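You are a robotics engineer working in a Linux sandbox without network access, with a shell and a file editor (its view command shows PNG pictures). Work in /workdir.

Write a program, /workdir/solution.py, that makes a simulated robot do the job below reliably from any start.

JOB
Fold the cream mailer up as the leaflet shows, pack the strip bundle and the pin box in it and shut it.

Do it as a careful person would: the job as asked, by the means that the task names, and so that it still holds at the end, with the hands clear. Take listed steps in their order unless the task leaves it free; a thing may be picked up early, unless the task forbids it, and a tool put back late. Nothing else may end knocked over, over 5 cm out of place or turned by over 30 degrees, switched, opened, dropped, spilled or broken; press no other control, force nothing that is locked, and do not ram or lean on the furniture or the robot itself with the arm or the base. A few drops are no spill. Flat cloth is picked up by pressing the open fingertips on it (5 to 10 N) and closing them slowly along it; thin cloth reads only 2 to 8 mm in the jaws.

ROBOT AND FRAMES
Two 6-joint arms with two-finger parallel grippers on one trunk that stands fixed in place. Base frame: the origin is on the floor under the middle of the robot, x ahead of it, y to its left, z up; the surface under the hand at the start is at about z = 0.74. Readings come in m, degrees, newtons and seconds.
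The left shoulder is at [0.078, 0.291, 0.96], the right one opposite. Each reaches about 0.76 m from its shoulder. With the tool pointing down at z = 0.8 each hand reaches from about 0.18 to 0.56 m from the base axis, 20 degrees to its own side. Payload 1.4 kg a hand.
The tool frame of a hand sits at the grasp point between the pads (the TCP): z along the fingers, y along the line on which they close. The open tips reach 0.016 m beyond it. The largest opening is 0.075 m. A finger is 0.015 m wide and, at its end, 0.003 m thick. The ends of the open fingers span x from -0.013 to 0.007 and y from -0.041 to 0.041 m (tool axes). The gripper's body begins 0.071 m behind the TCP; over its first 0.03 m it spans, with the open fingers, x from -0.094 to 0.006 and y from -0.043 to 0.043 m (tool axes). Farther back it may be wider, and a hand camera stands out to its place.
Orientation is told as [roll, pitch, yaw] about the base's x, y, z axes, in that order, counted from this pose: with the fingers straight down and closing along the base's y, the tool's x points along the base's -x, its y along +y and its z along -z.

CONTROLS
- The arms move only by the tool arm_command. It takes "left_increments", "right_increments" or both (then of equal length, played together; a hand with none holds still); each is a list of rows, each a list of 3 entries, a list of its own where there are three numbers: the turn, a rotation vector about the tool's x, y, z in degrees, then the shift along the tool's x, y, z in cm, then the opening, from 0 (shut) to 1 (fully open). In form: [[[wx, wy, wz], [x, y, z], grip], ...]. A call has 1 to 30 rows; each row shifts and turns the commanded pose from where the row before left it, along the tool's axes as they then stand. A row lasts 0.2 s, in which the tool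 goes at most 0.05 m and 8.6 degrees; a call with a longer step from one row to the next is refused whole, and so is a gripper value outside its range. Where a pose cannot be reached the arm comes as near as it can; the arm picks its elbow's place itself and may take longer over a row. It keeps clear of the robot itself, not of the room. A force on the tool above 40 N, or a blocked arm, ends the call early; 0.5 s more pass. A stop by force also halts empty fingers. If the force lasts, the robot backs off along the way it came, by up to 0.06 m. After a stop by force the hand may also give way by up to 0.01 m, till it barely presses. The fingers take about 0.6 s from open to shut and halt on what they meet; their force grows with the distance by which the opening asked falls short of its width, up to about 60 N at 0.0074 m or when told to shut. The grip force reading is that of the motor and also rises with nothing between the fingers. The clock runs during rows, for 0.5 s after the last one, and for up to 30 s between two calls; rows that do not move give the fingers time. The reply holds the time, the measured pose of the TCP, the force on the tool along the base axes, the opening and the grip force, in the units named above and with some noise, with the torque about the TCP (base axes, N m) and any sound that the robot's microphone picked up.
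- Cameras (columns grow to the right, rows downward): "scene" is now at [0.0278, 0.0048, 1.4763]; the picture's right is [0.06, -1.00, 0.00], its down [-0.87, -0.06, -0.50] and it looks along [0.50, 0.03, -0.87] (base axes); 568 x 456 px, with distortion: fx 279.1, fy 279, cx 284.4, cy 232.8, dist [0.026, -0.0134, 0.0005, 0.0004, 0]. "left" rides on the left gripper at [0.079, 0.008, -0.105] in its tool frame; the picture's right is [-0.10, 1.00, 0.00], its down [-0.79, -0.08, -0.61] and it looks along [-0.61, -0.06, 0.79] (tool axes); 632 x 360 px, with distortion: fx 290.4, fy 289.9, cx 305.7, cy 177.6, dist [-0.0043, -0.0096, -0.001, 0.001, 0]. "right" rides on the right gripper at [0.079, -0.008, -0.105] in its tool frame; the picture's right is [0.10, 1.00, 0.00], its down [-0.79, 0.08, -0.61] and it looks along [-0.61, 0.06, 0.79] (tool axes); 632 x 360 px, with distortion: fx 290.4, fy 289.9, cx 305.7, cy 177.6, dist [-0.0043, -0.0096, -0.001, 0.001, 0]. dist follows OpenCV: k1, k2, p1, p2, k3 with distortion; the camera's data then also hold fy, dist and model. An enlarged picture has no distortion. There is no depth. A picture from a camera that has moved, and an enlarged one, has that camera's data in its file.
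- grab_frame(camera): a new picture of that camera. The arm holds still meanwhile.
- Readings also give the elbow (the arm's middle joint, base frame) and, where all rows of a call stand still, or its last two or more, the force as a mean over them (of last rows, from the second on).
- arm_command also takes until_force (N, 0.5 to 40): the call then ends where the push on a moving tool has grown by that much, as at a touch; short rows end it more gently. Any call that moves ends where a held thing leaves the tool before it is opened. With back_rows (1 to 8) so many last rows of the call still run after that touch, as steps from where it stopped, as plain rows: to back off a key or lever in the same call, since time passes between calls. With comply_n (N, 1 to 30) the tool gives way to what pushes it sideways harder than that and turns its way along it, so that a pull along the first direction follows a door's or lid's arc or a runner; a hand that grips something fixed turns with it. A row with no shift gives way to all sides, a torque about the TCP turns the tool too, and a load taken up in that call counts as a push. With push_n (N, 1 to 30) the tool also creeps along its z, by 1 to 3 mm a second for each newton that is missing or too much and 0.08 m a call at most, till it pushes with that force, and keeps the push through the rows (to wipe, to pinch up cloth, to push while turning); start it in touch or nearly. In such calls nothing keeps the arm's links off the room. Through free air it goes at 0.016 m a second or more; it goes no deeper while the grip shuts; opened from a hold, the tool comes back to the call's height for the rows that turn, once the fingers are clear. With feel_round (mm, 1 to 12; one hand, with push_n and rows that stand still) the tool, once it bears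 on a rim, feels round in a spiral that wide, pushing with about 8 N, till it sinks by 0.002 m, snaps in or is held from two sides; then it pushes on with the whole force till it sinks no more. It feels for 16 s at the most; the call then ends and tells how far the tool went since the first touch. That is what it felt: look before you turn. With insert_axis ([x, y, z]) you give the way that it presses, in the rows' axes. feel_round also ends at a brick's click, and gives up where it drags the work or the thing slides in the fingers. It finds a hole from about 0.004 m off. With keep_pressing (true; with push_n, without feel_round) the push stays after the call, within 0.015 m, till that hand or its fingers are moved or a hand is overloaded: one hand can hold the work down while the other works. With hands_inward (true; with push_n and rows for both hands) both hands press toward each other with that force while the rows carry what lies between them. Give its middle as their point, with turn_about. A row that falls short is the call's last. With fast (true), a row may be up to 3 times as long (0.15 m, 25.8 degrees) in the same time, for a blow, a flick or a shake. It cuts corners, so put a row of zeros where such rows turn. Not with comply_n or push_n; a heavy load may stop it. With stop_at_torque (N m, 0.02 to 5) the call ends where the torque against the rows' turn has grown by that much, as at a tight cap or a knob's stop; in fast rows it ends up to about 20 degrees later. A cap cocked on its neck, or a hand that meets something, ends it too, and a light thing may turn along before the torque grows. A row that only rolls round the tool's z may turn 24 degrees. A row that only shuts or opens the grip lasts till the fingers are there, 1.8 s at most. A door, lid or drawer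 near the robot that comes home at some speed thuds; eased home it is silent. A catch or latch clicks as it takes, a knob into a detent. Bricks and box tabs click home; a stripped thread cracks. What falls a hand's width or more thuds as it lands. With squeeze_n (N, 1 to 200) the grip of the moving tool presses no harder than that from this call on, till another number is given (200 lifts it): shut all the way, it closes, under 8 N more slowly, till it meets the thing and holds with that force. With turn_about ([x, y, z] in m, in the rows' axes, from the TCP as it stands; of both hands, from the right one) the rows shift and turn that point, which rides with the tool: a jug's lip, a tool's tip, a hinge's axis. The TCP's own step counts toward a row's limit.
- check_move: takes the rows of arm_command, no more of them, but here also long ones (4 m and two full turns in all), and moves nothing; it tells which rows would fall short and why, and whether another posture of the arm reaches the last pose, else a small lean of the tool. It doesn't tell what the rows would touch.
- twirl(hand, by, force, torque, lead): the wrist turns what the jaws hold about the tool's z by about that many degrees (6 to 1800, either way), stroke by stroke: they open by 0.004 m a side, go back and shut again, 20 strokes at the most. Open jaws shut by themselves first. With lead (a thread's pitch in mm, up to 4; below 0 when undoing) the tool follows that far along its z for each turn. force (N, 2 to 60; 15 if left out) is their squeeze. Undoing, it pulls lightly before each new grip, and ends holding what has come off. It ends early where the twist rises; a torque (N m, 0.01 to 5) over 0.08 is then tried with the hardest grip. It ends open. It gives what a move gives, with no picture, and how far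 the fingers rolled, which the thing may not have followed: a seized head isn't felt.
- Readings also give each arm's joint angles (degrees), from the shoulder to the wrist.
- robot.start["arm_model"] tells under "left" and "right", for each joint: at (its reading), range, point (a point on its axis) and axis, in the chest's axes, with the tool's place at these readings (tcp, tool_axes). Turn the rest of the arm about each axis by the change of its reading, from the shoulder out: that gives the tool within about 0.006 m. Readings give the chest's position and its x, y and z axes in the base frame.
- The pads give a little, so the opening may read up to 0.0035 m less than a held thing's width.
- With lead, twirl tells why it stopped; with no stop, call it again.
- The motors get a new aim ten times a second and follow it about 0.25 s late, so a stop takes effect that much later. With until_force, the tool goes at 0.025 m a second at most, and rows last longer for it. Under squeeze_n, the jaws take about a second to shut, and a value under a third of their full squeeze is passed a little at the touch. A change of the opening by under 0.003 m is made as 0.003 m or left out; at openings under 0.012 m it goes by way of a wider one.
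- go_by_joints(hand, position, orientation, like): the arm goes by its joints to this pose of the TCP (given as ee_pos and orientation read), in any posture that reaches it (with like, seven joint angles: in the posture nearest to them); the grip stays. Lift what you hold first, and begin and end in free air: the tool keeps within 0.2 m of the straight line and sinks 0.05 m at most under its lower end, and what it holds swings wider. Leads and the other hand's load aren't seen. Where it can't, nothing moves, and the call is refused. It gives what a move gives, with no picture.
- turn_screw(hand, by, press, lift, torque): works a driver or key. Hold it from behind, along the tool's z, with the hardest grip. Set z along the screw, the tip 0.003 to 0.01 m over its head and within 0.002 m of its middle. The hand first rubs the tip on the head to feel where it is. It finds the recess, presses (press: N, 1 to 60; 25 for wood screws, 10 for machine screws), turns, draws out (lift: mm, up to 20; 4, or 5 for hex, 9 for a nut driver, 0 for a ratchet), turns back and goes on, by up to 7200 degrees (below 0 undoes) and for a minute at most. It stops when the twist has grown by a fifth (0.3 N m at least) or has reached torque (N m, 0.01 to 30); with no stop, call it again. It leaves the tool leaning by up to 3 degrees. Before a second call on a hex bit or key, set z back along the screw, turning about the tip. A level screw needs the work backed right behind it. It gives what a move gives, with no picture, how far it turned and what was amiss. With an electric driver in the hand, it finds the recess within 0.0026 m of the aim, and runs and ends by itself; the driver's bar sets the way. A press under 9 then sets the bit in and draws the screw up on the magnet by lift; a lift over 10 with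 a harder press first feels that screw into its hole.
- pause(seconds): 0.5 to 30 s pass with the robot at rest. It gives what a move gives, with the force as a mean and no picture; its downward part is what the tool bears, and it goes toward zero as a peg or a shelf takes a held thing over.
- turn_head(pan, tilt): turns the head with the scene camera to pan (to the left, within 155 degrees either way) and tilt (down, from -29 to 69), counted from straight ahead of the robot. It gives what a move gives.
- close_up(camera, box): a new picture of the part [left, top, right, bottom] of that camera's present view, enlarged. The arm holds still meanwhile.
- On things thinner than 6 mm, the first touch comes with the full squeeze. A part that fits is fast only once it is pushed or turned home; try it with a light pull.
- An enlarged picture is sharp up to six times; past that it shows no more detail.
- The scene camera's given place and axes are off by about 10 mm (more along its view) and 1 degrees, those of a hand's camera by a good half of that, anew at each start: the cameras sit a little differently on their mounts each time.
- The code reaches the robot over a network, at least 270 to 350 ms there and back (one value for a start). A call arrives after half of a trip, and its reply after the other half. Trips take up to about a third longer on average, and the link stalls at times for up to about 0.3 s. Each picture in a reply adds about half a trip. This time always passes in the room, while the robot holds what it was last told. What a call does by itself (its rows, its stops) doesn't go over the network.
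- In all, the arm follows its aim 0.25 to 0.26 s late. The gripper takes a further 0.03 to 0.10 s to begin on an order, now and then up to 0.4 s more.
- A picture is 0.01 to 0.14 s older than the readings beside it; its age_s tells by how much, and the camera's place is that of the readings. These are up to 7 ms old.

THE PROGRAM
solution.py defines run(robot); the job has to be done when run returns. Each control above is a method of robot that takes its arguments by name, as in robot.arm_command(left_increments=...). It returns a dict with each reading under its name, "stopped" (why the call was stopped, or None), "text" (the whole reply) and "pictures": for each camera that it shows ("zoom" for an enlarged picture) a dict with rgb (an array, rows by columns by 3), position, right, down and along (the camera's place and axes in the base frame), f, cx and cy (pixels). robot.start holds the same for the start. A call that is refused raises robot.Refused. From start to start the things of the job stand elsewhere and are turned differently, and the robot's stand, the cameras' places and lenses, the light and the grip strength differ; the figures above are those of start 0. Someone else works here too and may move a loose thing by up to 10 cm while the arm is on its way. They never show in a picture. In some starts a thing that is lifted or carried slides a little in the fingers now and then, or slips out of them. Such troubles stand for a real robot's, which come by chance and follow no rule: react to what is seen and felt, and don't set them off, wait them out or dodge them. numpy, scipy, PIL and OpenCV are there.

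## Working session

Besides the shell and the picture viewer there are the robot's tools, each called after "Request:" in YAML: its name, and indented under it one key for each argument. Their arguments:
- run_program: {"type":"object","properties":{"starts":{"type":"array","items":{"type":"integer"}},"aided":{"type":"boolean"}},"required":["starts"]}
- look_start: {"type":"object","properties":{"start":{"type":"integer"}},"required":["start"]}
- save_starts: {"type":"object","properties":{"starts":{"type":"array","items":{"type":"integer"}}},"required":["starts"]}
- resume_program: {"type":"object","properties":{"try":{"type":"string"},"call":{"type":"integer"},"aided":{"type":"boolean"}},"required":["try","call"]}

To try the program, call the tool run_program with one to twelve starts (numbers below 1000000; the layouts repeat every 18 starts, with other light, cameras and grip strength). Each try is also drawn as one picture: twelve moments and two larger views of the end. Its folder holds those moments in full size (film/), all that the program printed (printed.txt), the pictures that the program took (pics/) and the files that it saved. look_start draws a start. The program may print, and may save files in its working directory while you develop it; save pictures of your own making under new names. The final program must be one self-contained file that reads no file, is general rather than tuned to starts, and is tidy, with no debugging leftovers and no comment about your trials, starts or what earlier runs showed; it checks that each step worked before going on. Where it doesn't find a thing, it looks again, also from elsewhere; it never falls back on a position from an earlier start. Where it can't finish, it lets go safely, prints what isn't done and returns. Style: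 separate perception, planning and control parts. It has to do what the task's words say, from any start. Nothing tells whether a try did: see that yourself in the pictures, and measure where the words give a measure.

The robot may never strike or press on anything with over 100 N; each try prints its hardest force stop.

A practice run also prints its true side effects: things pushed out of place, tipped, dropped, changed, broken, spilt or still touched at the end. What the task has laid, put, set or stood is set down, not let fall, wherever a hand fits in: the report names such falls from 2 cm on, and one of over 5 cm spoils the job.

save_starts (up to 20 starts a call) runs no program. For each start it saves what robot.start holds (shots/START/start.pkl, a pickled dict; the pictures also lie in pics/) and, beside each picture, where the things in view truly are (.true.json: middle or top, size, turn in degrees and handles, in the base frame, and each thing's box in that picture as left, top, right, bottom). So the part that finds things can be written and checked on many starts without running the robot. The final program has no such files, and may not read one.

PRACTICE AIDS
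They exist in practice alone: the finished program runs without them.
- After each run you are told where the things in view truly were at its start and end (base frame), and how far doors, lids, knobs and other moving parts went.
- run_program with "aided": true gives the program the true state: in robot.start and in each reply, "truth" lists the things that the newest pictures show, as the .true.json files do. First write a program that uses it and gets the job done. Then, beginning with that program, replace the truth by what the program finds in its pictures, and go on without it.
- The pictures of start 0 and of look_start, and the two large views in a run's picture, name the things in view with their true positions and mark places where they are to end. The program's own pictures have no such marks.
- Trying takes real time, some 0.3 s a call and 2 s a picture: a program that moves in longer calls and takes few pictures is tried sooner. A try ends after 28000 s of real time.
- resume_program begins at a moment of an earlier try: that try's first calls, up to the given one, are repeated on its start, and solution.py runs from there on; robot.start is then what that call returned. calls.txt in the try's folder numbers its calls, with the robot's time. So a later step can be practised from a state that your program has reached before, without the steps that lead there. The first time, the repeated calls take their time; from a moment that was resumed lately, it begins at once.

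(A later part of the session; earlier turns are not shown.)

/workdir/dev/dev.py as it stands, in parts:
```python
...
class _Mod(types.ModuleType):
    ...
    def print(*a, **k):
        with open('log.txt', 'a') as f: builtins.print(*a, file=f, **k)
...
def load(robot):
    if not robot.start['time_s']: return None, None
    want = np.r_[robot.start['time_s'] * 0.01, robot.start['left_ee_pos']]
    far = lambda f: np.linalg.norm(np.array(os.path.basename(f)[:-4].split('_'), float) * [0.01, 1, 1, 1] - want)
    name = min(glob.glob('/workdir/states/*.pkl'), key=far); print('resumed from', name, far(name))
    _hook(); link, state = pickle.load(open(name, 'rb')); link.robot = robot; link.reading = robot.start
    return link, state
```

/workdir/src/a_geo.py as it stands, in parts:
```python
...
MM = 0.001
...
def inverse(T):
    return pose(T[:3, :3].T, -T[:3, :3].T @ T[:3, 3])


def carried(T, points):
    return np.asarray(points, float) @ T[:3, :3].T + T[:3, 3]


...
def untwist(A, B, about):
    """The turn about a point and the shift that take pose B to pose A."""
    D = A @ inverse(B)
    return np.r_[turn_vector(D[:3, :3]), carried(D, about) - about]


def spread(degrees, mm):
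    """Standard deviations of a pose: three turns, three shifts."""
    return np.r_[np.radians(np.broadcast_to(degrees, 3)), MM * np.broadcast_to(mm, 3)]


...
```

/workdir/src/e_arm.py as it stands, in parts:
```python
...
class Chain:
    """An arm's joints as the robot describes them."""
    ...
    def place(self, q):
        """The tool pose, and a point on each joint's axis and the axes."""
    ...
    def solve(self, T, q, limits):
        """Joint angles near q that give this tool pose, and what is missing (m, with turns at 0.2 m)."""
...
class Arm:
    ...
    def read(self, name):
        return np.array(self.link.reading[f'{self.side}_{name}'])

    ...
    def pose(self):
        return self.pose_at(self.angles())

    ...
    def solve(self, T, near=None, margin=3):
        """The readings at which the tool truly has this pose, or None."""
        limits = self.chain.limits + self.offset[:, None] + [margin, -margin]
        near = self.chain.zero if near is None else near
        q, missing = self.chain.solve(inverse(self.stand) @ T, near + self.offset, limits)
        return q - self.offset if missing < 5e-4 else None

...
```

```bash
cd /workdir && cat src/e_arm.py
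```

```text
# ================================================================ control

JOINTS = [0, 1, 3, 4, 5, 6]                                # the readings that belong to real joints
GAIN = np.array([80.0, 80, 80, 10, 10, 10])                # N m per radian of lag
FRICTION = np.array([0.4, 0.85, 0.55, 0.65, 0.55, 0.5])    # degrees by which a joint trails its command
PLAY = np.array([0.155, 0, 0, 0, 0, 0])                    # degrees by which a link trails its motor
OPEN = 0.075

# One stop on a hand's way: tool pose, opening, and the force it is to exert at a point of the tool.
Stop = namedtuple('Stop', 'T width push at', defaults=(np.zeros(3), TIP))


class Chain:
    """An arm's joints as the robot describes them."""

    def __init__(self, model, chest):
        self.zero = np.array(model['at'])[JOINTS]
        self.limits = np.array(model['range'])[JOINTS]
        self.points = np.array(model['point'])[JOINTS] + chest
        self.axes = np.array([unit(model['axis'][j]) for j in JOINTS])
        U, _, V = np.linalg.svd(np.array(model['tool_axes']).T)
        self.tool = pose(U @ V, np.array(model['tcp']) + chest)

    def place(self, q):
        """The tool pose, and a point on each joint's axis and the axes."""
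        T, points, axes = np.eye(4), [], []
        for point, axis, angle in zip(self.points, self.axes, q - self.zero):
            points.append(carried(T, point))
            axes.append(T[:3, :3] @ axis)
            T = T @ swung(axis, angle, point)
        return T @ self.tool, np.array(points), np.array(axes)

    def solve(self, T, q, limits):
        """Joint angles near q that give this tool pose, and what is missing (m, with turns at 0.2 m)."""
        q = np.array(q, float)
        for _ in range(40):
            F, points, axes = self.place(q)
            e = np.r_[T[:3, 3] - F[:3, 3], 0.2 * turn_vector(T[:3, :3] @ F[:3, :3].T)]
            if np.linalg.norm(e) < 1e-4:
                break
            J = np.r_[np.cross(axes, F[:3, 3] - points).T, 0.2 * axes.T]
            d = np.degrees(np.linalg.solve(J.T @ J + 1e-4 * np.eye(6), J.T @ e))
            new = np.clip(q + d * min(1, 25 / np.abs(d).max()), limits[:, 0], limits[:, 1])
            if np.abs(new - q).max() < 0.005:
                break
            q = new
        return q, np.linalg.norm(e)


class Link:
    """The robot, with its latest readings."""

    def __init__(self, robot):
        self.robot, self.reading = robot, robot.start

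    def call(self, name, **arguments):
        reply = getattr(self.robot, name)(**arguments)
        if 'left_ee_pos' in reply:
            self.reading = reply
        return reply


class Arm:
    """One arm, moved in true coordinates: the errors of its readings, its friction and its give are allowed for."""

    def __init__(self, link, side):
        self.link, self.side = link, side
        start = link.reading
        self.chain = Chain(start['arm_model'][side], np.array(start['chest position']))
        self.base = self.chain.points[0] * [1, 1, 0]
        self.offset, self.stand, self.lead = np.zeros(6), np.eye(4), np.zeros(6)
        self.mount = inverse(self.pose()) @ View(start['pictures'][side]).told
        self.width = float(self.read('width'))
        self.take_up()

    def read(self, name):
        return np.array(self.link.reading[f'{self.side}_{name}'])

    def angles(self):
        return self.read('joint angles')[JOINTS] - PLAY * np.clip(self.lead / FRICTION, -1, 1)

    def pose_at(self, q):
        return self.stand @ self.chain.place(q + self.offset)[0]

    def pose(self):
        return self.pose_at(self.angles())

    def take_up(self):
        """Takes the present posture for what is wanted and commanded."""
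        self.lead = np.zeros(6)
        self.wanted = self.angles()
        self.aim = self.chain.place(self.wanted)[0]

    def solve(self, T, near=None, margin=3):
        """The readings at which the tool truly has this pose, or None."""
        limits = self.chain.limits + self.offset[:, None] + [margin, -margin]
        near = self.chain.zero if near is None else near
        q, missing = self.chain.solve(inverse(self.stand) @ T, near + self.offset, limits)
        return q - self.offset if missing < 5e-4 else None

    def give(self, q, push, at):
        """How far each joint has to be commanded past its place for the tool to exert a force."""
        T, points, axes = self.chain.place(q + self.offset)
        return np.degrees(np.cross(axes, carried(T, at) - points) @ push / GAIN)

    def _rows(self, commands, widths):
        rows = []
        for q, width in zip(commands, widths):
            goal, start = self.chain.place(np.clip(q, *self.chain.limits.T))[0], self.aim
            count = math.ceil(max(1, np.linalg.norm(goal[:3, 3] - start[:3, 3]) / 0.048, angle_between(start, goal) / 8.3))
            for k in range(count):
                T = between(start, goal, (k + 1) / count)
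                D = inverse(self.aim) @ T
                rows.append([np.degrees(turn_vector(D[:3, :3])).tolist(), (100 * D[:3, 3]).tolist(),
                             float(np.clip(width / OPEN, 0, 1))])
                self.aim = T
        return rows

    def _send(self, commands, widths, **options):
        rows = self._rows(commands, widths)
        self.width = widths[-1]
        for k in range(0, len(rows), 30):
            reply = self.link.call('arm_command', **{f'{self.side}_increments': rows[k:k + 30]}, **options)
            if reply['stopped'] or any('out of reach' in key for key in reply):
                self.take_up()
                raise Trouble(f'the {self.side} arm was stopped: {reply["stopped"] or "out of reach"}')

    def play(self, postures, widths, extras=None, **options):
        """Runs through postures, each commanded ahead by the joints' friction."""
        commands = []
        for k, q in enumerate(postures):
            self.lead = np.clip(self.lead + 4 * (q - self.wanted), -FRICTION, FRICTION)
            self.wanted = q
            commands.append(q + self.lead + (0 if extras is None else extras[k]))
        self._send(commands, widths, **options)

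    def follow(self, stops, **options):
        """Runs through stops, one to a row."""
        postures, q = [], self.wanted
        for stop in stops:
            q = self.solve(stop.T, q, margin=1)
            if q is None:
                raise Trouble(f'the {self.side} arm does not reach')
            postures.append(q)
        self.play(postures, [s.width for s in stops], [self.give(q, s.push, s.at) for q, s in zip(postures, stops)], **options)

    def swing_to(self, q, width=None):
        """Goes to a posture by the joints."""
        start, goal = self.pose_at(self.wanted), self.pose_at(q)
        count = math.ceil(max(2, np.linalg.norm(goal[:3, 3] - start[:3, 3]) / 0.032, np.abs(q - self.wanted).max() / 6.5))
        shares = np.r_[np.arange(1, count), count - 0.3, count] / count
        self.play([self.wanted + s * (q - self.wanted) for s in shares], [self.width if width is None else width] * len(shares))

    def settle(self, within=1.0 * MM):
        """Nudges the joints that friction has left short, till the fingertips are where they are wanted."""
        for _ in range(4):
            miss = untwist(self.pose_at(self.wanted), self.pose(), carried(self.pose(), TIP))
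            if np.linalg.norm(miss[3:]) < within and np.linalg.norm(miss[:3]) < 15 * within:
                break
            short = self.wanted - self.angles()
            same_way = short * self.lead > 0
            nudged = np.where(same_way, self.lead + short, np.sign(short) * FRICTION * 0.9)
            self.lead = np.where(np.abs(short) > 0.12, nudged, self.lead)
            self._send([self.wanted + self.lead], [self.width])

    def calibrate(self, sightings):
        """Fits the joints' offsets and the arm's stand to pairs of readings and true camera poses."""
        def apply(x):
            self.offset, self.stand = 3 * x[:6], twist(x[6:] * spread((0.3, 0.3, 1), (12, 6, 4)), self.base + Z)

        def misfit(x):
            apply(x)
            misses = [untwist(T, self.pose_at(q) @ self.mount, carried(self.pose_at(q), TIP)) for q, T in sightings]
            return np.r_[(np.array(misses) / spread(0.25, 0.8)).ravel(), x]

        apply(least_squares(misfit, np.zeros(12), loss='soft_l1', f_scale=3).x)

    def look(self):
        """A picture from the hand's camera, placed by the calibration, with the hand itself masked."""
        view = View(self.link.call('grab_frame', camera=self.side)['pictures'][self.side])
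        view.q = self.angles()
        tool = self.pose()
        view.T = tool @ self.mount
        for part in hand_parts(float(self.read('width')))[:9]:
            view.hide(carried(tool, part))
        return view


def line(a, b, step=0.02, degrees=6.0):
    """The stops from one stop (left out) to another."""
    count = math.ceil(max(1, np.linalg.norm(b.T[:3, 3] - a.T[:3, 3]) / step, angle_between(a.T, b.T) / degrees))
    shares = np.arange(1, count + 1) / count
    return [Stop(between(a.T, b.T, s), a.width + s * (b.width - a.width), a.push + s * (b.push - a.push), b.at) for s in shares]


def tool_axes(along, closing):
    """The tool's turn with the fingers along one direction, closing along another."""
    z = unit(along)
    y = unit(closing - z * (closing @ z))
    return np.c_[np.cross(y, z), y, z]


def tool_at(R, place, point=TIP):
    """The tool pose that puts a point of the tool at a place."""
    return pose(R, place - R @ point)
```

```bash
cd /workdir && cat dev/dev.py dev/cal0.py dev/e7.py mk.sh
```

```text
# ---- development helpers
import pickle, os, glob, sys, types, builtins, traceback
class _Mod(types.ModuleType):
    def __getattr__(self, k):
        try: return globals()[k]
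        except KeyError: raise AttributeError(k)
def _hook():
    sys.modules['<run_path>'] = _Mod('<run_path>')
if __name__ == '<run_path>':
    def print(*a, **k):
        with open('log.txt', 'a') as f: builtins.print(*a, file=f, **k)
else: _hook()
def dump(x, name): _hook(); pickle.dump(x, open(name, 'wb'))
np.set_printoptions(precision=2, suppress=True, linewidth=200)
TRUE = {'front': 'front wall', 'back': 'back wall', 'lid': 'lid', 'tuck': 'tuck flap'}
for _t, _w in (('+', 'right'), ('-', 'left')):
    TRUE.update({'ear_f' + _t: _w + ' front ear', 'ear_b' + _t: _w + ' back ear', 'outer' + _t: _w + ' outer wall', 'top' + _t: _w + ' wall top', 'inner' + _t: _w + ' inner wall', 'wing' + _t: _w + ' lid wing'})
def things(reply): return {t['name'].replace('cream mailer ', ''): t for t in reply.get('truth', [])}
def true_angles(reply):
    t = things(reply); return {k: t[n]['now'] for k, n in TRUE.items() if n in t}
def true_pose(reply):
    m = things(reply)['cream mailer']; return pose(turn(Z, m['yaw']), np.r_[m['centre'][:2], 0.7415])
def overlay(mailer, view, scale=1):
    im = cv2.resize(view.rgb, None, fx=scale, fy=scale, interpolation=cv2.INTER_CUBIC).copy()
    im[cv2.resize(view.hidden.astype(np.uint8), None, fx=scale, fy=scale) > 0, 2] = 90
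    P, uv, n, owner = edge_points(mailer, view)[:4]
    if len(P):
        offset, ok = find_edges(view, view.light, uv, n, 2)
        for p, good in zip((uv + 0.5) * scale - 0.5, ok & (np.abs(offset) < 1.2)):
            cv2.circle(im, tuple(np.rint(p * 8).astype(int)), 10, (0, 200, 0) if good else (255, 0, 0), -1, cv2.LINE_AA, 3)
    return im
_call = Link.call
def _logged(self, name, **kw):
    r = _call(self, name, **kw); self.n = getattr(self, 'n', 0) + 1
    if 'truth' in r: self.truth = r
    for l in r['text'].split('\n'):
        k = l.split(':')[0]
        if name in ('arm_command', 'pause', 'go_by_joints') and not any(k.endswith(e) for e in ('time_s', 'ee_pos', 'orientation', 'wrist_force', 'mean force', 'torque', 'width', 'gripper_force', 'joint angles', 'elbow', 'z of', 'chest position', 'chest axes', 'tilt', 'pressing with')): print('   #', self.n, l[:250])
    return r
Link.call = _logged
def ang(link, *names):
    a = true_angles(link.truth); m = things(link.truth).get('cream mailer')
    return ' '.join(f'{k}={v:.0f}' for k, v in a.items() if (k in names if names else abs(v) > 0.7)) + (f" | {m['centre']} {m['yaw']} t{m['tilt']}" if m else '')
def show(arm, tag=''):
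    d = untwist(arm.pose(), arm.pose_at(arm.wanted), carried(arm.pose(), TIP))
    print(f'{arm.link.n:3d} {tag:10s} miss', (d[3:] * 1000).round(1), np.degrees(d[:3]).round(1), 'F', arm.read('wrist_force'), 'w', arm.read('width'), 'g', arm.read('gripper_force'), ang(arm.link))
def zoom(link, scene, p, half=60):
    u, v = scene.project(np.asarray(p))
    return link.call('close_up', camera='scene', box=[int(max(0, u - half)), int(max(0, v - half * 0.8)), int(u + half), int(v + half * 0.8)])
def _key(r): return '/workdir/states/%.1f_%s.pkl' % (r['time_s'], '_'.join('%.4f' % x for x in r['left_ee_pos']))
def save(link, state, tag):
    link.call('pause', seconds=0.5); robot = link.robot; link.robot = None
    dump((link, state), _key(link.reading)); link.robot = robot
    print(f'== checkpoint {tag}: call {link.n}')
def load(robot):
    if not robot.start['time_s']: return None, None
    want = np.r_[robot.start['time_s'] * 0.01, robot.start['left_ee_pos']]
    far = lambda f: np.linalg.norm(np.array(os.path.basename(f)[:-4].split('_'), float) * [0.01, 1, 1, 1] - want)
    name = min(glob.glob('/workdir/states/*.pkl'), key=far); print('resumed from', name, far(name))
    _hook(); link, state = pickle.load(open(name, 'rb')); link.robot = robot; link.reading = robot.start
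    return link, state
LOOKS=[(0,10,0,.25),(35,10,70,.23),(30,30,-60,.22),(-35,10,-80,.23),(-30,30,60,.22),(0,35,0,.2)]
def calibrate(link,arm,m):
    c=m.at(0,20); rad=unit((c-arm.base)*[1,1,0]); tan=np.cross(Z,rad); seen=[]
    for k,(side,out,roll,dist) in enumerate(LOOKS):
        best=None
        for shrink in (1,.8,.6,.4):
            R=turn(rad,side*shrink)@turn(tan,-out*shrink)@turn(Z,roll*shrink)@tool_axes(-Z,tan)
            if np.cross(R[:,1],R[:,2])@R[:,0]<0: print('bad')
            look=R@arm.mount[:3,2]
            T=tool_at(R,c-look*dist,arm.mount[:3,3]); T[2,3]=max(T[2,3],0.82); q=arm.solve(T,margin=6)
            P=carried(T,np.vstack(hand_parts(OPEN)))
            if q is not None and look[2]<-0.5 and P[:,0].min()>0.17: break
        arm.swing_to(q,OPEN); v=arm.look()
        if k==0:
            w=View(link.call('grab_frame',camera=arm.side)['pictures'][arm.side]); arm.mount=fit_mount(w,arm.mount,float(arm.read('width'))); v=arm.look()
        v.spread=spread(4,15) if k<2 else spread(1.5,6); T0=v.T.copy()
        for tr in range(8):
            v.T=twist(np.random.randn(6)*spread(2.5,4)*(tr>0),T0[:3,3])@T0
            r=fit_mailer(m,[v],np.ones(6)*1e-6,{},reaches=(40,30,20,14,10,6,4,3,2,2)[(k>1)*2:]); sc=r.support[0][0]/max(1,r.support[0][1])
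            if sc>0.75: break
        print('cal',k,r.support,untwist(v.T,T0,carried(arm.pose(),TIP))/spread(1,1))
        if sc>0.75: seen.append((v.q,v.T)); arm.calibrate(seen)
    print('offsets',arm.offset,arm.stand[:3,3]*1000)
exec(open('/workdir/dev/cal0.py').read())
def relook(arm,m,free={},sd=(1,3)):
    v=arm.look(); r=fit_mailer(m,[v],spread((.2,.2,sd[0]),(sd[1],sd[1],1)),free); print('   look',r.support,untwist(r.T,m.T,m.T[:3,3])/spread(1,1),{k:round(r.angles[k],1) for k in free}); return r
def run(robot):
    link,S=load(robot)
    arm,m,scene=S
    m.angles['front']=true_angles(link.truth)['front']; F=25
    for k in range(2):
        ex,ey,_=m.T[:3,:3].T
        u,o=-ex,-ey; C=m.at(-35,-56.5,1.5); L=.0585; d=.045
        R=tool_axes(-Z,o)
        if R[0,0]>0: R=R@turn(Z,180)
        sA=-np.sign(R[:,1]@o)
        def stop(t,w,F,dz=0,cw=None,A=C-o*d):
            at=np.array([0,sA*(w/2+.001),.016]); return Stop(tool_at(turn(u,t)@R,A+Z*dz-o*.001,at),w if cw is None else cw,-Z*F,at)
        a=stop(0,.072,0,.08)
        if k==0: arm.swing_to(arm.solve(a.T,arm.wanted),.072); m=relook(arm,m,{'front':2})
    b=stop(8,.072,0,0)
    arm.follow(line(a,b,.008)+[b._replace(push=-Z*F*k/4) for k in(1,2,3,4)],squeeze_n=200); show(arm,'press')
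    arm.follow([stop(t,.072,F) for t in (14,20,26,32,38)]); show(arm,'tilt')
    for w in np.arange(.064,.011,-.005):
        arm.follow([stop(38,w+.0025,F),stop(38,w,F)]); show(arm,'close')
        if arm.read('gripper_force')>25: break
    arm.look(); zoom(link,scene,C,50)
    link.call('pause',seconds=5); show(arm,'held')
    arm.follow([stop(38+(3-38)*s,w+(.07-w)*s,F) for s in np.linspace(0,1,10)[1:]]); show(arm,'rest'); w=.07
    a=stop(3,w,0,0); arm.follow([a]+line(a,stop(3,w,0,.08))); show(arm,'away')
    arm.look(); save(link,(arm,m,scene),'front1')
#!/bin/bash
# mk.sh [experiment]: build solution.py (with dev helpers if an experiment is named)
cd /workdir
if [ -n "$1" ]; then cat src/*.py dev/dev.py dev/$1.py > solution.py; else cat src/*.py > solution.py; fi
python3 -m py_compile solution.py && echo built
```

View /workdir/start0/pics/000_scene.png

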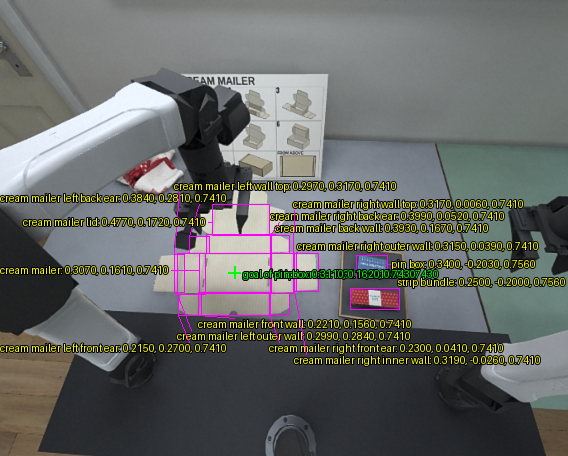

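```bash
cd /workdir && ls runs runs/021_start12 runs/021_start12/pics tmp pics | head -150; cat runs/021_start12/log.txt; cat lib.py tools.py
```

```text
pics:

runs:
002_start1
003_start7
004_start7
005_start7
006_start7
007_start7
008_start7
009_start7
010_start7
011_start10
011_start12
011_start13
012_start12
012_start7
013_start10
013_start12
013_start7
014_start10
014_start12
014_start7
015_start12
016_start12
017_start12
018_start12
019_start12
020_start12
021_start12

runs/021_start12:
calls.txt
film
film.png
log.txt
pics
printed.txt
solution.py

runs/021_start12/pics:
186_left.json
186_left.png

tmp:
a.png
b.png
cal.py
cal2.py
cal3.py
calres.pkl
fing.py
fing2.py
fitflat.py
g.py
r.py
sheet0.png
sheet1.png
sheet2.png
stiff.py
top.py
resumed from /workdir/states/219.5_0.3704_0.1205_0.8397.pkl 0.00022360679774996675
   look [(87, 99)] [ 0.06 -0.1   0.    4.88  0.21  1.31] {'front': 76.6}
153 press      miss [-0.6  2.2 -4.1] [0.3 0.4 0. ] F [ 0.3 -0.1 24.9] w 0.0721 g 0.0 front=77 | [0.397, 0.213, 0.741] 9.0 t0
154 tilt       miss [-1.7  5.7 -5.8] [ 1.8  0.  -0.1] F [ 0.5  0.2 25.4] w 0.0711 g 0.1 front=91 | [0.397, 0.213, 0.741] 9.0 t0
155 close      miss [-0.9  4.6 -5.6] [1.6 0.1 0. ] F [-0.1 -2.6 23.9] w 0.063 g 0.1 front=99 | [0.397, 0.213, 0.741] 9.0 t0
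156 close      miss [-0.8  3.8 -5.4] [1.6 0.1 0.1] F [ 0.3 -1.2 24.8] w 0.0588 g 0.0 front=103 | [0.397, 0.213, 0.741] 9.0 t0
157 close      miss [-0.4  4.6 -5.7] [ 1.4 -0.1  0.1] F [ 1.1 -0.6 26. ] w 0.0518 g 0.0 front=110 | [0.397, 0.213, 0.741] 9.0 t0
158 close      miss [-0.6  4.2 -5.6] [ 0.9 -0.1  0.1] F [ 0.7 -1.5 25.3] w 0.0479 g 0.0 front=114 | [0.397, 0.213, 0.741] 9.0 t0
159 close      miss [-0.4  3.6 -5.2] [ 1.2 -0.1  0.2] F [ 1.2 -1.5 24.7] w 0.0434 g 0.0 front=118 | [0.397, 0.213, 0.741] 9.0 t0
160 close      miss [-0.2  3.5 -5.7] [ 0.8 -0.2 -0.1] F [-0.7 -1.7 24.3] w 0.0374 g 0.1 front=124 ear_f+=-1 ear_f-=-1 | [0.397, 0.213, 0.741] 9.0 t0
161 close      miss [-1.3  3.1 -5.7] [ 1.  -0.   0.1] F [ 1.3  0.2 25.2] w 0.0336 g 0.0 front=128 ear_f+=-1 ear_f-=-1 | [0.397, 0.213, 0.741] 9.0 t0
162 close      miss [ 0.1  2.7 -5.7] [ 0.8 -0.2  0.1] F [-0.5 -1.6 24.7] w 0.0276 g 2.6 front=138 ear_f+=-5 ear_f-=-5 | [0.397, 0.213, 0.741] 9.0 t0
163 close      miss [ 0.7  0.1 -4.4] [ 0.1 -0.4  0. ] F [ 1.5 -3.1 22.3] w 0.0245 g 5.7 front=140 ear_f+=-11 ear_f-=-11 | [0.397, 0.213, 0.741] 9.0 t0
   # 164 stopped in row 2 (left hand): the held thing left the tool; the commanded pose is now the measured one
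import glob as _g
for _f in sorted(_g.glob('/workdir/src/*.py'))+['/workdir/dev/dev.py']: exec(compile(open(_f).read(),_f,'exec'))
def grid(ims,cols,out='/workdir/tmp/a.png'):
    h=max(i.shape[0] for i in ims); w=max(i.shape[1] for i in ims); W=np.zeros((h*((len(ims)+cols-1)//cols),w*cols,3),np.uint8)
    for k,i in enumerate(ims): W[k//cols*h:k//cols*h+i.shape[0],k%cols*w:k%cols*w+i.shape[1]]=i
    cv2.imwrite(out,W[...,::-1])
import sys,glob,os
from PIL import Image, ImageDraw
def sheet(files,out='tmp/a.png',cols=3,scale=1.0):
    ims=[Image.open(f).convert('RGB') for f in files]
    ims=[i.resize((int(i.width*scale),int(i.height*scale)),Image.LANCZOS) for i in ims]
    w=max(i.width for i in ims); h=max(i.height for i in ims)
    rows=(len(ims)+cols-1)//cols
    W=Image.new('RGB',(w*min(cols,len(ims)),h*rows))
    for k,(i,f) in enumerate(zip(ims,files)):
        ImageDraw.Draw(i).text((3,3),os.path.basename(f)[:-4],fill=(255,255,0))
        W.paste(i,((k%cols)*w,(k//cols)*h))
    W.save(out)
if __name__=='__main__':
    a=sys.argv[1:]
    cols=3;scale=1.0
    while a and a[0].startswith('-'):
        if a[0]=='-c': cols=int(a[1])
        if a[0]=='-s': scale=float(a[1])
        a=a[2:]
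    sheet(a,cols=cols,scale=scale)
```

View /workdir/runs/021_start12/film.png

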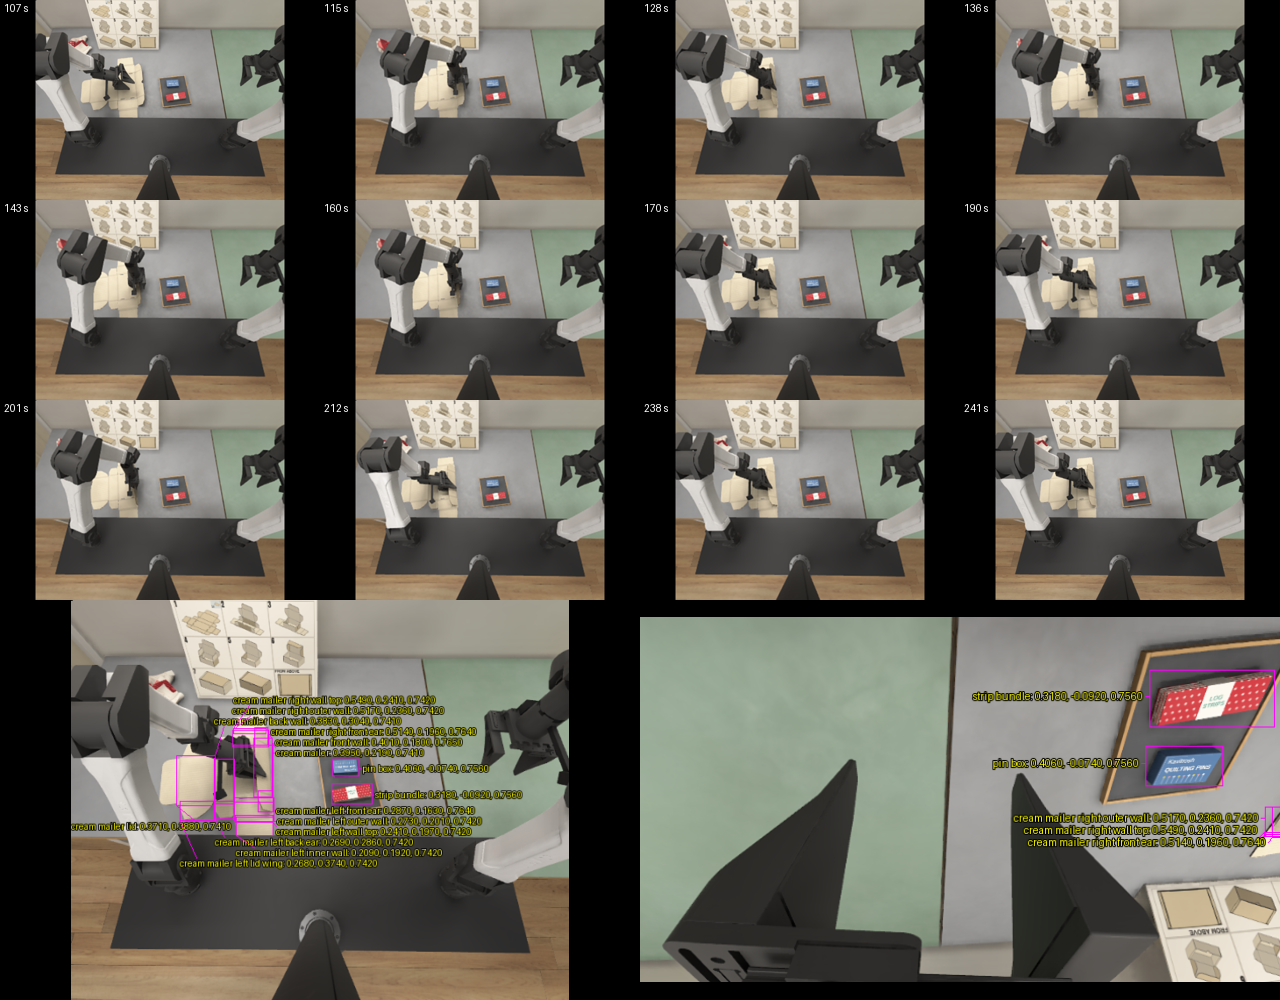

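```bash
cd /workdir && ls runs/00[2-5]*/pics | head -60; cat shots/12/pics/000_scene.true.json | head -c 3000
```

```text
runs/002_start1/pics:
000_left.json
000_left.png
000_right.json
000_right.png
000_scene.json
000_scene.png

runs/003_start7/pics:
000_left.json
000_left.png
000_right.json
000_right.png
000_scene.json
000_scene.png
001_zoom.json
001_zoom.png
002_zoom.json
002_zoom.png
003_zoom.json
003_zoom.png
004_zoom.json
004_zoom.png
005_zoom.json
005_zoom.png
006_zoom.json
006_zoom.png

runs/004_start7/pics:
000_left.json
000_left.png
000_right.json
000_right.png
000_scene.json
000_scene.png
027_left.json
027_left.png
028_zoom.json
028_zoom.png
031_zoom.json
031_zoom.png
033_zoom.json
033_zoom.png

runs/005_start7/pics:
000_left.json
000_left.png
000_right.json
000_right.png
000_scene.json
000_scene.png
004_zoom.json
004_zoom.png
006_zoom.json
006_zoom.png
009_zoom.json
009_zoom.png
011_zoom.json
011_zoom.png
014_zoom.json
{"time_s": 0.0, "things": [{"name": "cream mailer", "centre": [0.396, 0.21, 0.741], "size": [0.186, 0.113, 0.003], "yaw": 9.0, "tilt": 0, "foot_top_z": [0.74, 0.743], "box": [187, 164, 233, 230]}, {"name": "strip bundle", "centre": [0.318, -0.092, 0.756], "size": [0.115, 0.038, 0.017], "yaw": 101.0, "tilt": 0, "foot_top_z": [0.748, 0.765], "box": [297, 209, 343, 232]}, {"name": "cream mailer inside", "top": [0.396, 0.214, 0.743], "size": [0.142, 0.086], "yaw": 9.0}, {"name": "pin box", "centre": [0.406, -0.074, 0.756], "size": [0.075, 0.045, 0.017], "yaw": 94.0, "tilt": 0, "foot_top_z": [0.748, 0.765], "box": [298, 181, 328, 200]}, {"name": "cream mailer left back ear", "centre": [0.27, 0.276, 0.741], "handles": [[0.251, 0.269, 0.741]], "moves": "turns", "axis": [-0.16, 0.99, 0.0], "pivot": [0.294, 0.282, 0.741], "now": 0.0, "shut_open": [90.0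, 0.0], "box": [168, 228, 190, 249]}, {"name": "cream mailer left outer wall", "centre": [0.275, 0.191, 0.741], "moves": "turns", "axis": [-0.16, 0.99, 0.0], "pivot": [0.304, 0.195, 0.741], "now": -0.0, "shut_open": [90.0, 0.0], "box": [190, 224, 235, 251]}, {"name": "cream mailer back wall", "centre": [0.383, 0.295, 0.741], "moves": "turns", "axis": [0.99, 0.16, 0.0], "pivot": [0.387, 0.266, 0.741], "now": -0.0, "shut_open": [90.0, 0.0], "box": [167, 170, 190, 232]}, {"name": "cream mailer left wall top", "centre": [0.242, 0.186, 0.741], "moves": "turns", "axis": [-0.16, 0.99, 0.0], "pivot": [0.246, 0.186, 0.741], "now": 0.0, "shut_open": [90.0, 0.0], "box": [192, 244, 234, 252]}, {"name": "cream mailer left lid wing", "centre": [0.267, 0.363, 0.741], "handles": [[0.245, 0.371, 0.741]], "moves": "turns", "axis": [-0.16, 0.99, 0.0], "pivot": [0.289, 0.364, 0.741], "now": 0.0, "shut_open": [90.0, 0.0], "box": [127, 229, 167, 251]}, {"name": "cream mailer left inner wall", "centre": [0.21, 0.181, 0.741], "handles": [[0.189, 0.177, 0.741]], "moves": "turns", "axis": [-0.16, 0.99, 0.0], "pivot": [0.239, 0.185, 0.741], "now": 0.0, "shut_open": [90.0, 0.0], "box": [192, 247, 235, 268]}, {"name": "cream mailer lid", "centre": [0.37, 0.378, 0.741], "moves": "turns", "axis": [0.99, 0.16, 0.0], "pivot": [0.378, 0.324, 0.741], "now": -0.0, "shut_open": [90.0, 0.0], "box": [124, 175, 167, 234]}, {"name": "cream mailer left front ear", "centre": [0.296, 0.108, 0.741], "handles": [[0.276, 0.109, 0.741]], "moves": "turns", "axis": [-0.16, 0.99, 0.0], "pivot": [0.321, 0.11, 0.741], "now": -0.0, "shut_open": [90.0, 0.0], "box": [234, 220, 254, 241]}, {"name": "cream mailer front wall", "centre": [0.41, 0.125, 0.741], "moves": "turns", "axis": [-0.99, -0.16, 0.0], "pivot": [0.405, 0.154,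 0.741], "now": 0.0, "shut_open": [90.0, 0.0], "box": [227, 163, 254, 223]}, {"name": "cream mailer right back ear", "centre": [0.496, 0.311, 0.741], "handles": [[0.516, 0.311, 0.741]], "moves": "turns", "axis": [0.16, -0.99, 0.0], "pivot": [0.471, 0.31, 0.741], "now": 0.0, "shut_open": [90.0, 0.0], "box": [176, 155, 186, 172]}, {"name": "crea
```

```bash
cd /workdir && python3 tools.py -c 3 -s 0.8 runs/003_start7/pics/00[1-6]_zoom.png
```

```text
(no output)
```

View /workdir/tmp/a.png

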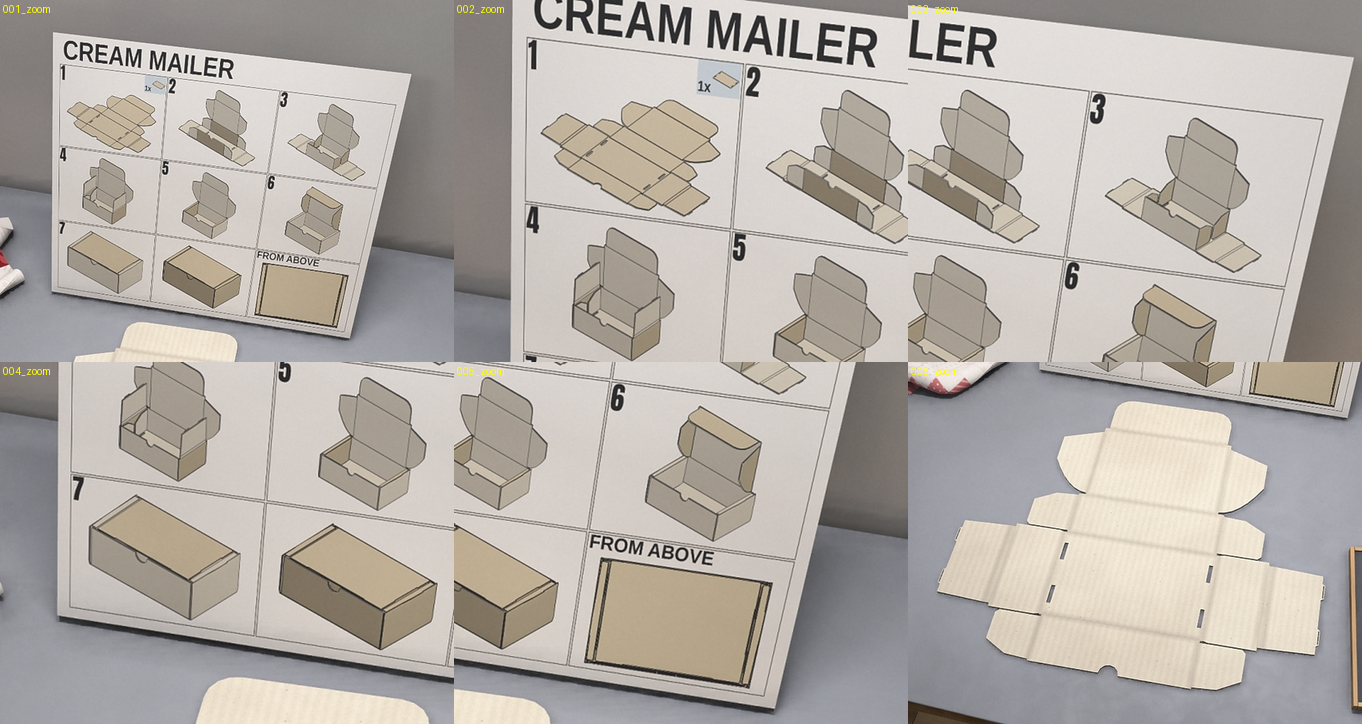

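```bash
cd /workdir && cat tmp/top.py; python3 - <<'E'
exec(open('lib.py').read())
import pickle
s=pickle.load(open('shots/12/start.pkl','rb'))
for side in ('left','right'):
    c=Chain(s['arm_model'][side],np.array(s['chest position']))
    print(side,c.zero,c.limits.T); 
    T,p,a=c.place(np.array([0,0,90,90,90,0.])); print(T.round(3)); print((p*1000).round(0)); print(a)
E
cat runs/021_start12/calls.txt | tail -5; cat runs/021_start12/printed.txt | tail
```

```text
exec(open('/workdir/dev/base.py').read())
import cv2,json
def proj(c,P):
    d=P-c['position']; z=d@c['along']; x=(d@c['right'])/z; y=(d@c['down'])/z
    r2=x*x+y*y; k=1+c['dist'][0]*r2+c['dist'][1]*r2*r2
    return np.stack([c['cx']+c['f']*x*k,c['cy']+c['fy']*y*k],-1)
ims=[]
for s in range(18):
    d=pickle.load(open(f'shots/{s}/start.pkl','rb')); c=d['pictures']['scene']
    m=0.003
    Y,X=np.meshgrid(np.arange(0.7,-0.4,-m),np.arange(0.95,0.0,-m))
    uv=proj(c,np.stack([X,Y,0*X+0.742],-1)).astype(np.float32)
    o=cv2.remap(c['rgb'],uv[...,0],uv[...,1],cv2.INTER_LINEAR)
    for y in (0.3,-0.3):
        cv2.circle(o,(int((0.7-y)/m),int((0.95-0.06)/m)),int(0.5/m),(0,255,0),1)
    for x in (0.2,0.4,0.6,0.8): o[int((0.95-x)/m),::4]=(255,0,0)
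    for y in (-0.2,0,0.2,0.4): o[::4,int((0.7-y)/m)]=(255,0,0)
    cv2.putText(o,str(s),(5,20),0,0.7,(255,255,0),2)
    ims.append(o)
ims+=[0*o]*2
cv2.imwrite('tmp/a.png',np.vstack([np.hstack(ims[i:i+5]) for i in range(0,20,5)])[...,::-1])
left [  8.16   2.68 107.6   68.21  90.2    7.98] [[-148.  -88.    2.  -88.    2. -118.]
 [ 173.  118.  175.   88.  178.  118.]]
[[-1.    0.   -0.    0.28]
 [ 0.    1.   -0.    0.3 ]
 [ 0.   -0.   -1.    1.04]
 [ 0.    0.    0.    1.  ]]
[[  60.  300.  919.]
 [  80.  300.  960.]
 [  80.  300. 1224.]
 [ 325.  300. 1284.]
 [ 365.  300. 1210.]
 [ 325.  300. 1175.]]
[[ 0.  0. -1.]
 [ 0.  1.  0.]
 [ 0.  1.  0.]
 [ 0.  1.  0.]
 [ 1. -0. -0.]
 [ 0.  0.  1.]]
right [-21.15   6.51 104.03  70.11  90.87 -20.98] [[-148.  -88.    2.  -88.    2. -118.]
 [ 173.  118.  175.   88.  178.  118.]]
[[-1.    0.   -0.    0.28]
 [ 0.    1.    0.   -0.3 ]
 [ 0.    0.   -1.    1.04]
 [ 0.    0.    0.    1.  ]]
[[  60. -300.  919.]
 [  80. -300.  960.]
 [  80. -300. 1224.]
 [ 325. -300. 1284.]
 [ 365. -300. 1210.]
 [ 325. -300. 1175.]]
[[ 0.  0.  1.]
 [ 0.  1.  0.]
 [ 0.  1. -0.]
 [ 0.  1.  0.]
 [-1.  0.  0.]
 [-0.  0. -1.]]
160 235.4 s arm_command
161 236.7 s arm_command
162 237.9 s arm_command
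163 239.1 s arm_command
164 240.8 s arm_command
    ~~~~~~~~~~^^^^^^^^^^^^^^^^^^^^^^^^^^^^^^^^^^^
  File "solution.py", line 553, in follow
    self.play(postures, [s.width for s in stops], [self.give(q, s.push, s.at) for q, s in zip(postures, stops)], **options)
    ~~~~~~~~~^^^^^^^^^^^^^^^^^^^^^^^^^^^^^^^^^^^^^^^^^^^^^^^^^^^^^^^^^^^^^^^^^^^^^^^^^^^^^^^^^^^^^^^^^^^^^^^^^^^^^^^^^^^^^^
  File "solution.py", line 543, in play
    self._send(commands, widths, **options)
    ~~~~~~~~~~^^^^^^^^^^^^^^^^^^^^^^^^^^^^^
  File "solution.py", line 534, in _send
    raise Trouble(f'the {self.side} arm was stopped: {reply["stopped"] or "out of reach"}')
<run_path>.Trouble: the left arm was stopped: stopped in row 2 (left hand): the held thing left the tool; the commanded pose is now the measured one
```

```bash
cd /workdir && python3 tmp/top.py
```

```text
(no output)
```

View /workdir/tmp/a.png

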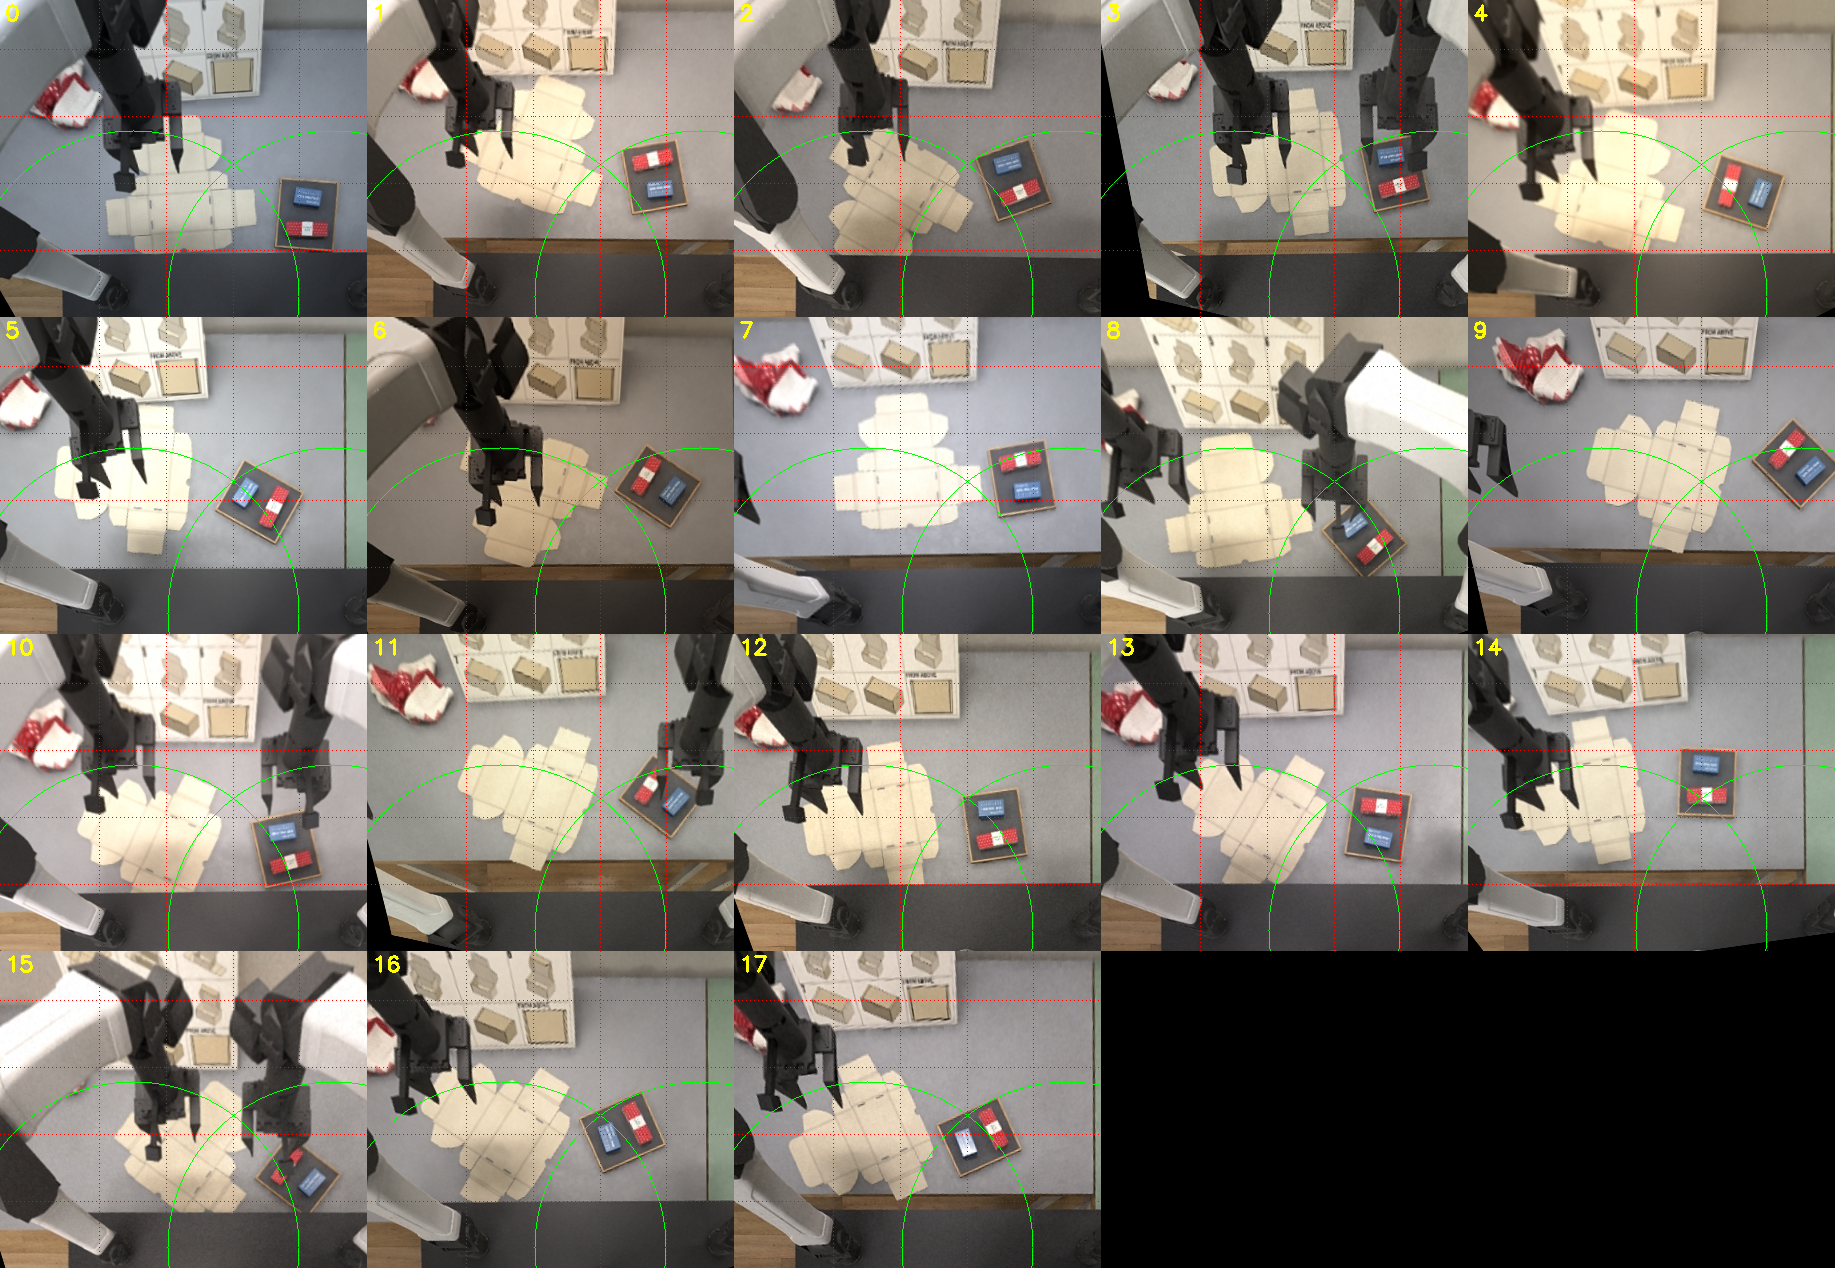

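```bash
cd /workdir && python3 - <<'E'
import re
s=open('src/e_arm.py').read()
old=s[s.index('    def solve(self, T, q, limits):'):s.index('class Link:')]
new='''    def solve(self, T):
        """Joint angles for tool poses (one or an array), and the degrees to spare: below 0 out of reach."""
        R = T[..., :3, :3]
        wrist = T[..., :3, 3] + R @ self.wrist - self.root
        yaw = np.arctan2(wrist[..., 1], wrist[..., 0])
        out = np.stack([np.cos(yaw), np.sin(yaw), 0 * yaw], -1)
        along, aside = np.sum(R[..., 2] * out, -1), np.sum(R[..., 2] * np.cross(Z, out), -1)
        pitch = np.arctan2(along, -R[..., 2, 2])
        normal = out * np.cos(pitch)[..., None] + Z * np.sin(pitch)[..., None]
        roll = np.arctan2(np.sum(R[..., 1] * normal, -1), -np.sum(R[..., 0] * normal, -1))
        r = np.hypot(wrist[..., 0], wrist[..., 1]) - self.links[0] - self.links[3] * np.sin(pitch)
        h = wrist[..., 2] + self.links[3] * np.cos(pitch)
        upper, fore, d = self.links[1], self.links[2], np.hypot(r, h)
        cosine = (d * d - upper ** 2 - fore ** 2) / (2 * upper * fore)
        bend = np.arccos(np.clip(cosine, -1, 1))
        shoulder = np.arctan2(r, h) - np.arctan2(fore * np.sin(bend), upper + fore * np.cos(bend))
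        elbow = bend + self.crank
        q = np.degrees(np.stack([yaw, shoulder, elbow, -pitch - shoulder - elbow, np.arcsin(np.clip(aside, -1, 1)), -roll], -1))
        q = q * self.sense + [0, 0, 0, 180, 90, 0]
        spare = np.minimum(q - self.limits[:, 0], self.limits[:, 1] - q).min(-1)
        return q, np.minimum(spare, (upper + fore - d) / MM - 4)


'''
s=s.replace(old,new)
s=s.replace('''        self.tool = pose(U @ V, np.array(model['tcp']) + chest)
''','''        self.tool = pose(U @ V, np.array(model['tcp']) + chest)
        tool, points, axes = self.place(np.array([0, 0, 90, 90, 90, 0.0]))
        wrist = np.r_[points[5, :2], points[4, 2]]
        forearm = points[3] - points[2]
        self.root = np.r_[points[0, :2], points[1, 2]]
        self.wrist = carried(inverse(tool), wrist)
        self.links = [points[1, 0] - points[0, 0], points[2, 2] - points[1, 2], np.linalg.norm(forearm), points[3, 2] - wrist[2]]
        self.crank = math.atan2(forearm[2], forearm[0])
        self.sense = np.sign([axes[0, 2], 1, 1, 1, axes[4, 0], axes[5, 2]])
''')
open('tmp/e_arm_new.py','w').write(s)
E
python3 - <<'E'
import os; os.chdir('/workdir')
exec(open('lib.py').read()); exec(open('tmp/e_arm_new.py').read())
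import pickle
for n in (0,12,5):
  s=pickle.load(open(f'shots/{n}/start.pkl','rb'))
  for side in ('left','right'):
    c=Chain(s['arm_model'][side],np.array(s['chest position']))
    print(c.root,c.wrist*1000,np.array(c.links)*1000,c.crank,c.sense)
    E=[];P=[]
    for k in range(200):
        q=np.random.uniform([-60,-10,40,-60,15,-110],[60,90,150,85,165,110]); T=c.place(q)[0]; r,sp=c.solve(T); E.append(r-q); P.append(untwist(c.place(r)[0],T,T[:3,3])/spread(1,1))
    print(np.median(np.abs(E),0),np.percentile(np.abs(E),90,axis=0),np.percentile(np.abs(P),90,axis=0))
E
```

```text
[0.06 0.3  0.96] [ -43.99    0.03 -166.27] [ 19.99 264.04 252.25  74.05] 0.24017266733427559 [-1.  1.  1.  1.  1.  1.]
[0.   0.01 0.01 0.01 0.   0.  ] [0.   0.01 0.01 0.01 0.01 0.01] [0.01 0.01 0.01 0.04 0.03 0.07]
[ 0.06 -0.3   0.96] [ -44.05    0.01 -166.28] [ 20.   264.02 252.24  74.  ] 0.2398728279969758 [ 1.  1.  1.  1. -1. -1.]
[0.   0.01 0.01 0.01 0.   0.  ] [0.01 0.02 0.03 0.02 0.   0.01] [0.   0.   0.   0.05 0.05 0.06]
[0.06 0.3  0.96] [ -44.08   -0.01 -166.25] [ 20.01 263.99 252.27  74.07] 0.24033680968042573 [-1.  1.  1.  1.  1.  1.]
[0.01 0.   0.01 0.01 0.01 0.  ] [0.01 0.01 0.02 0.03 0.01 0.02] [0.01 0.01 0.01 0.05 0.07 0.04]
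[ 0.06 -0.3   0.96] [ -43.99   -0.07 -166.38] [ 20.04 264.   252.25  73.96] 0.24007648289533587 [ 1.  1.  1.  1. -1. -1.]
[0.01 0.01 0.01 0.01 0.01 0.01] [0.02 0.01 0.02 0.03 0.02 0.02] [0.01 0.01 0.   0.06 0.07 0.04]
[0.06 0.3  0.96] [ -43.98   -0.05 -166.28] [ 20.01 263.98 252.24  73.98] 0.23999890767577794 [-1.  1.  1.  1.  1.  1.]
[0.   0.01 0.   0.01 0.   0.  ] [0.   0.01 0.01 0.01 0.01 0.01] [0.01 0.01 0.   0.05 0.04 0.09]
[ 0.06 -0.3   0.96] [ -43.93   -0.03 -166.32] [ 19.96 263.97 252.18  73.94] 0.2401685946549082 [ 1.  1.  1.  1. -1. -1.]
[0.   0.02 0.02 0.01 0.   0.  ] [0.01 0.02 0.02 0.01 0.01 0.01] [0.01 0.01 0.   0.07 0.05 0.09]
```

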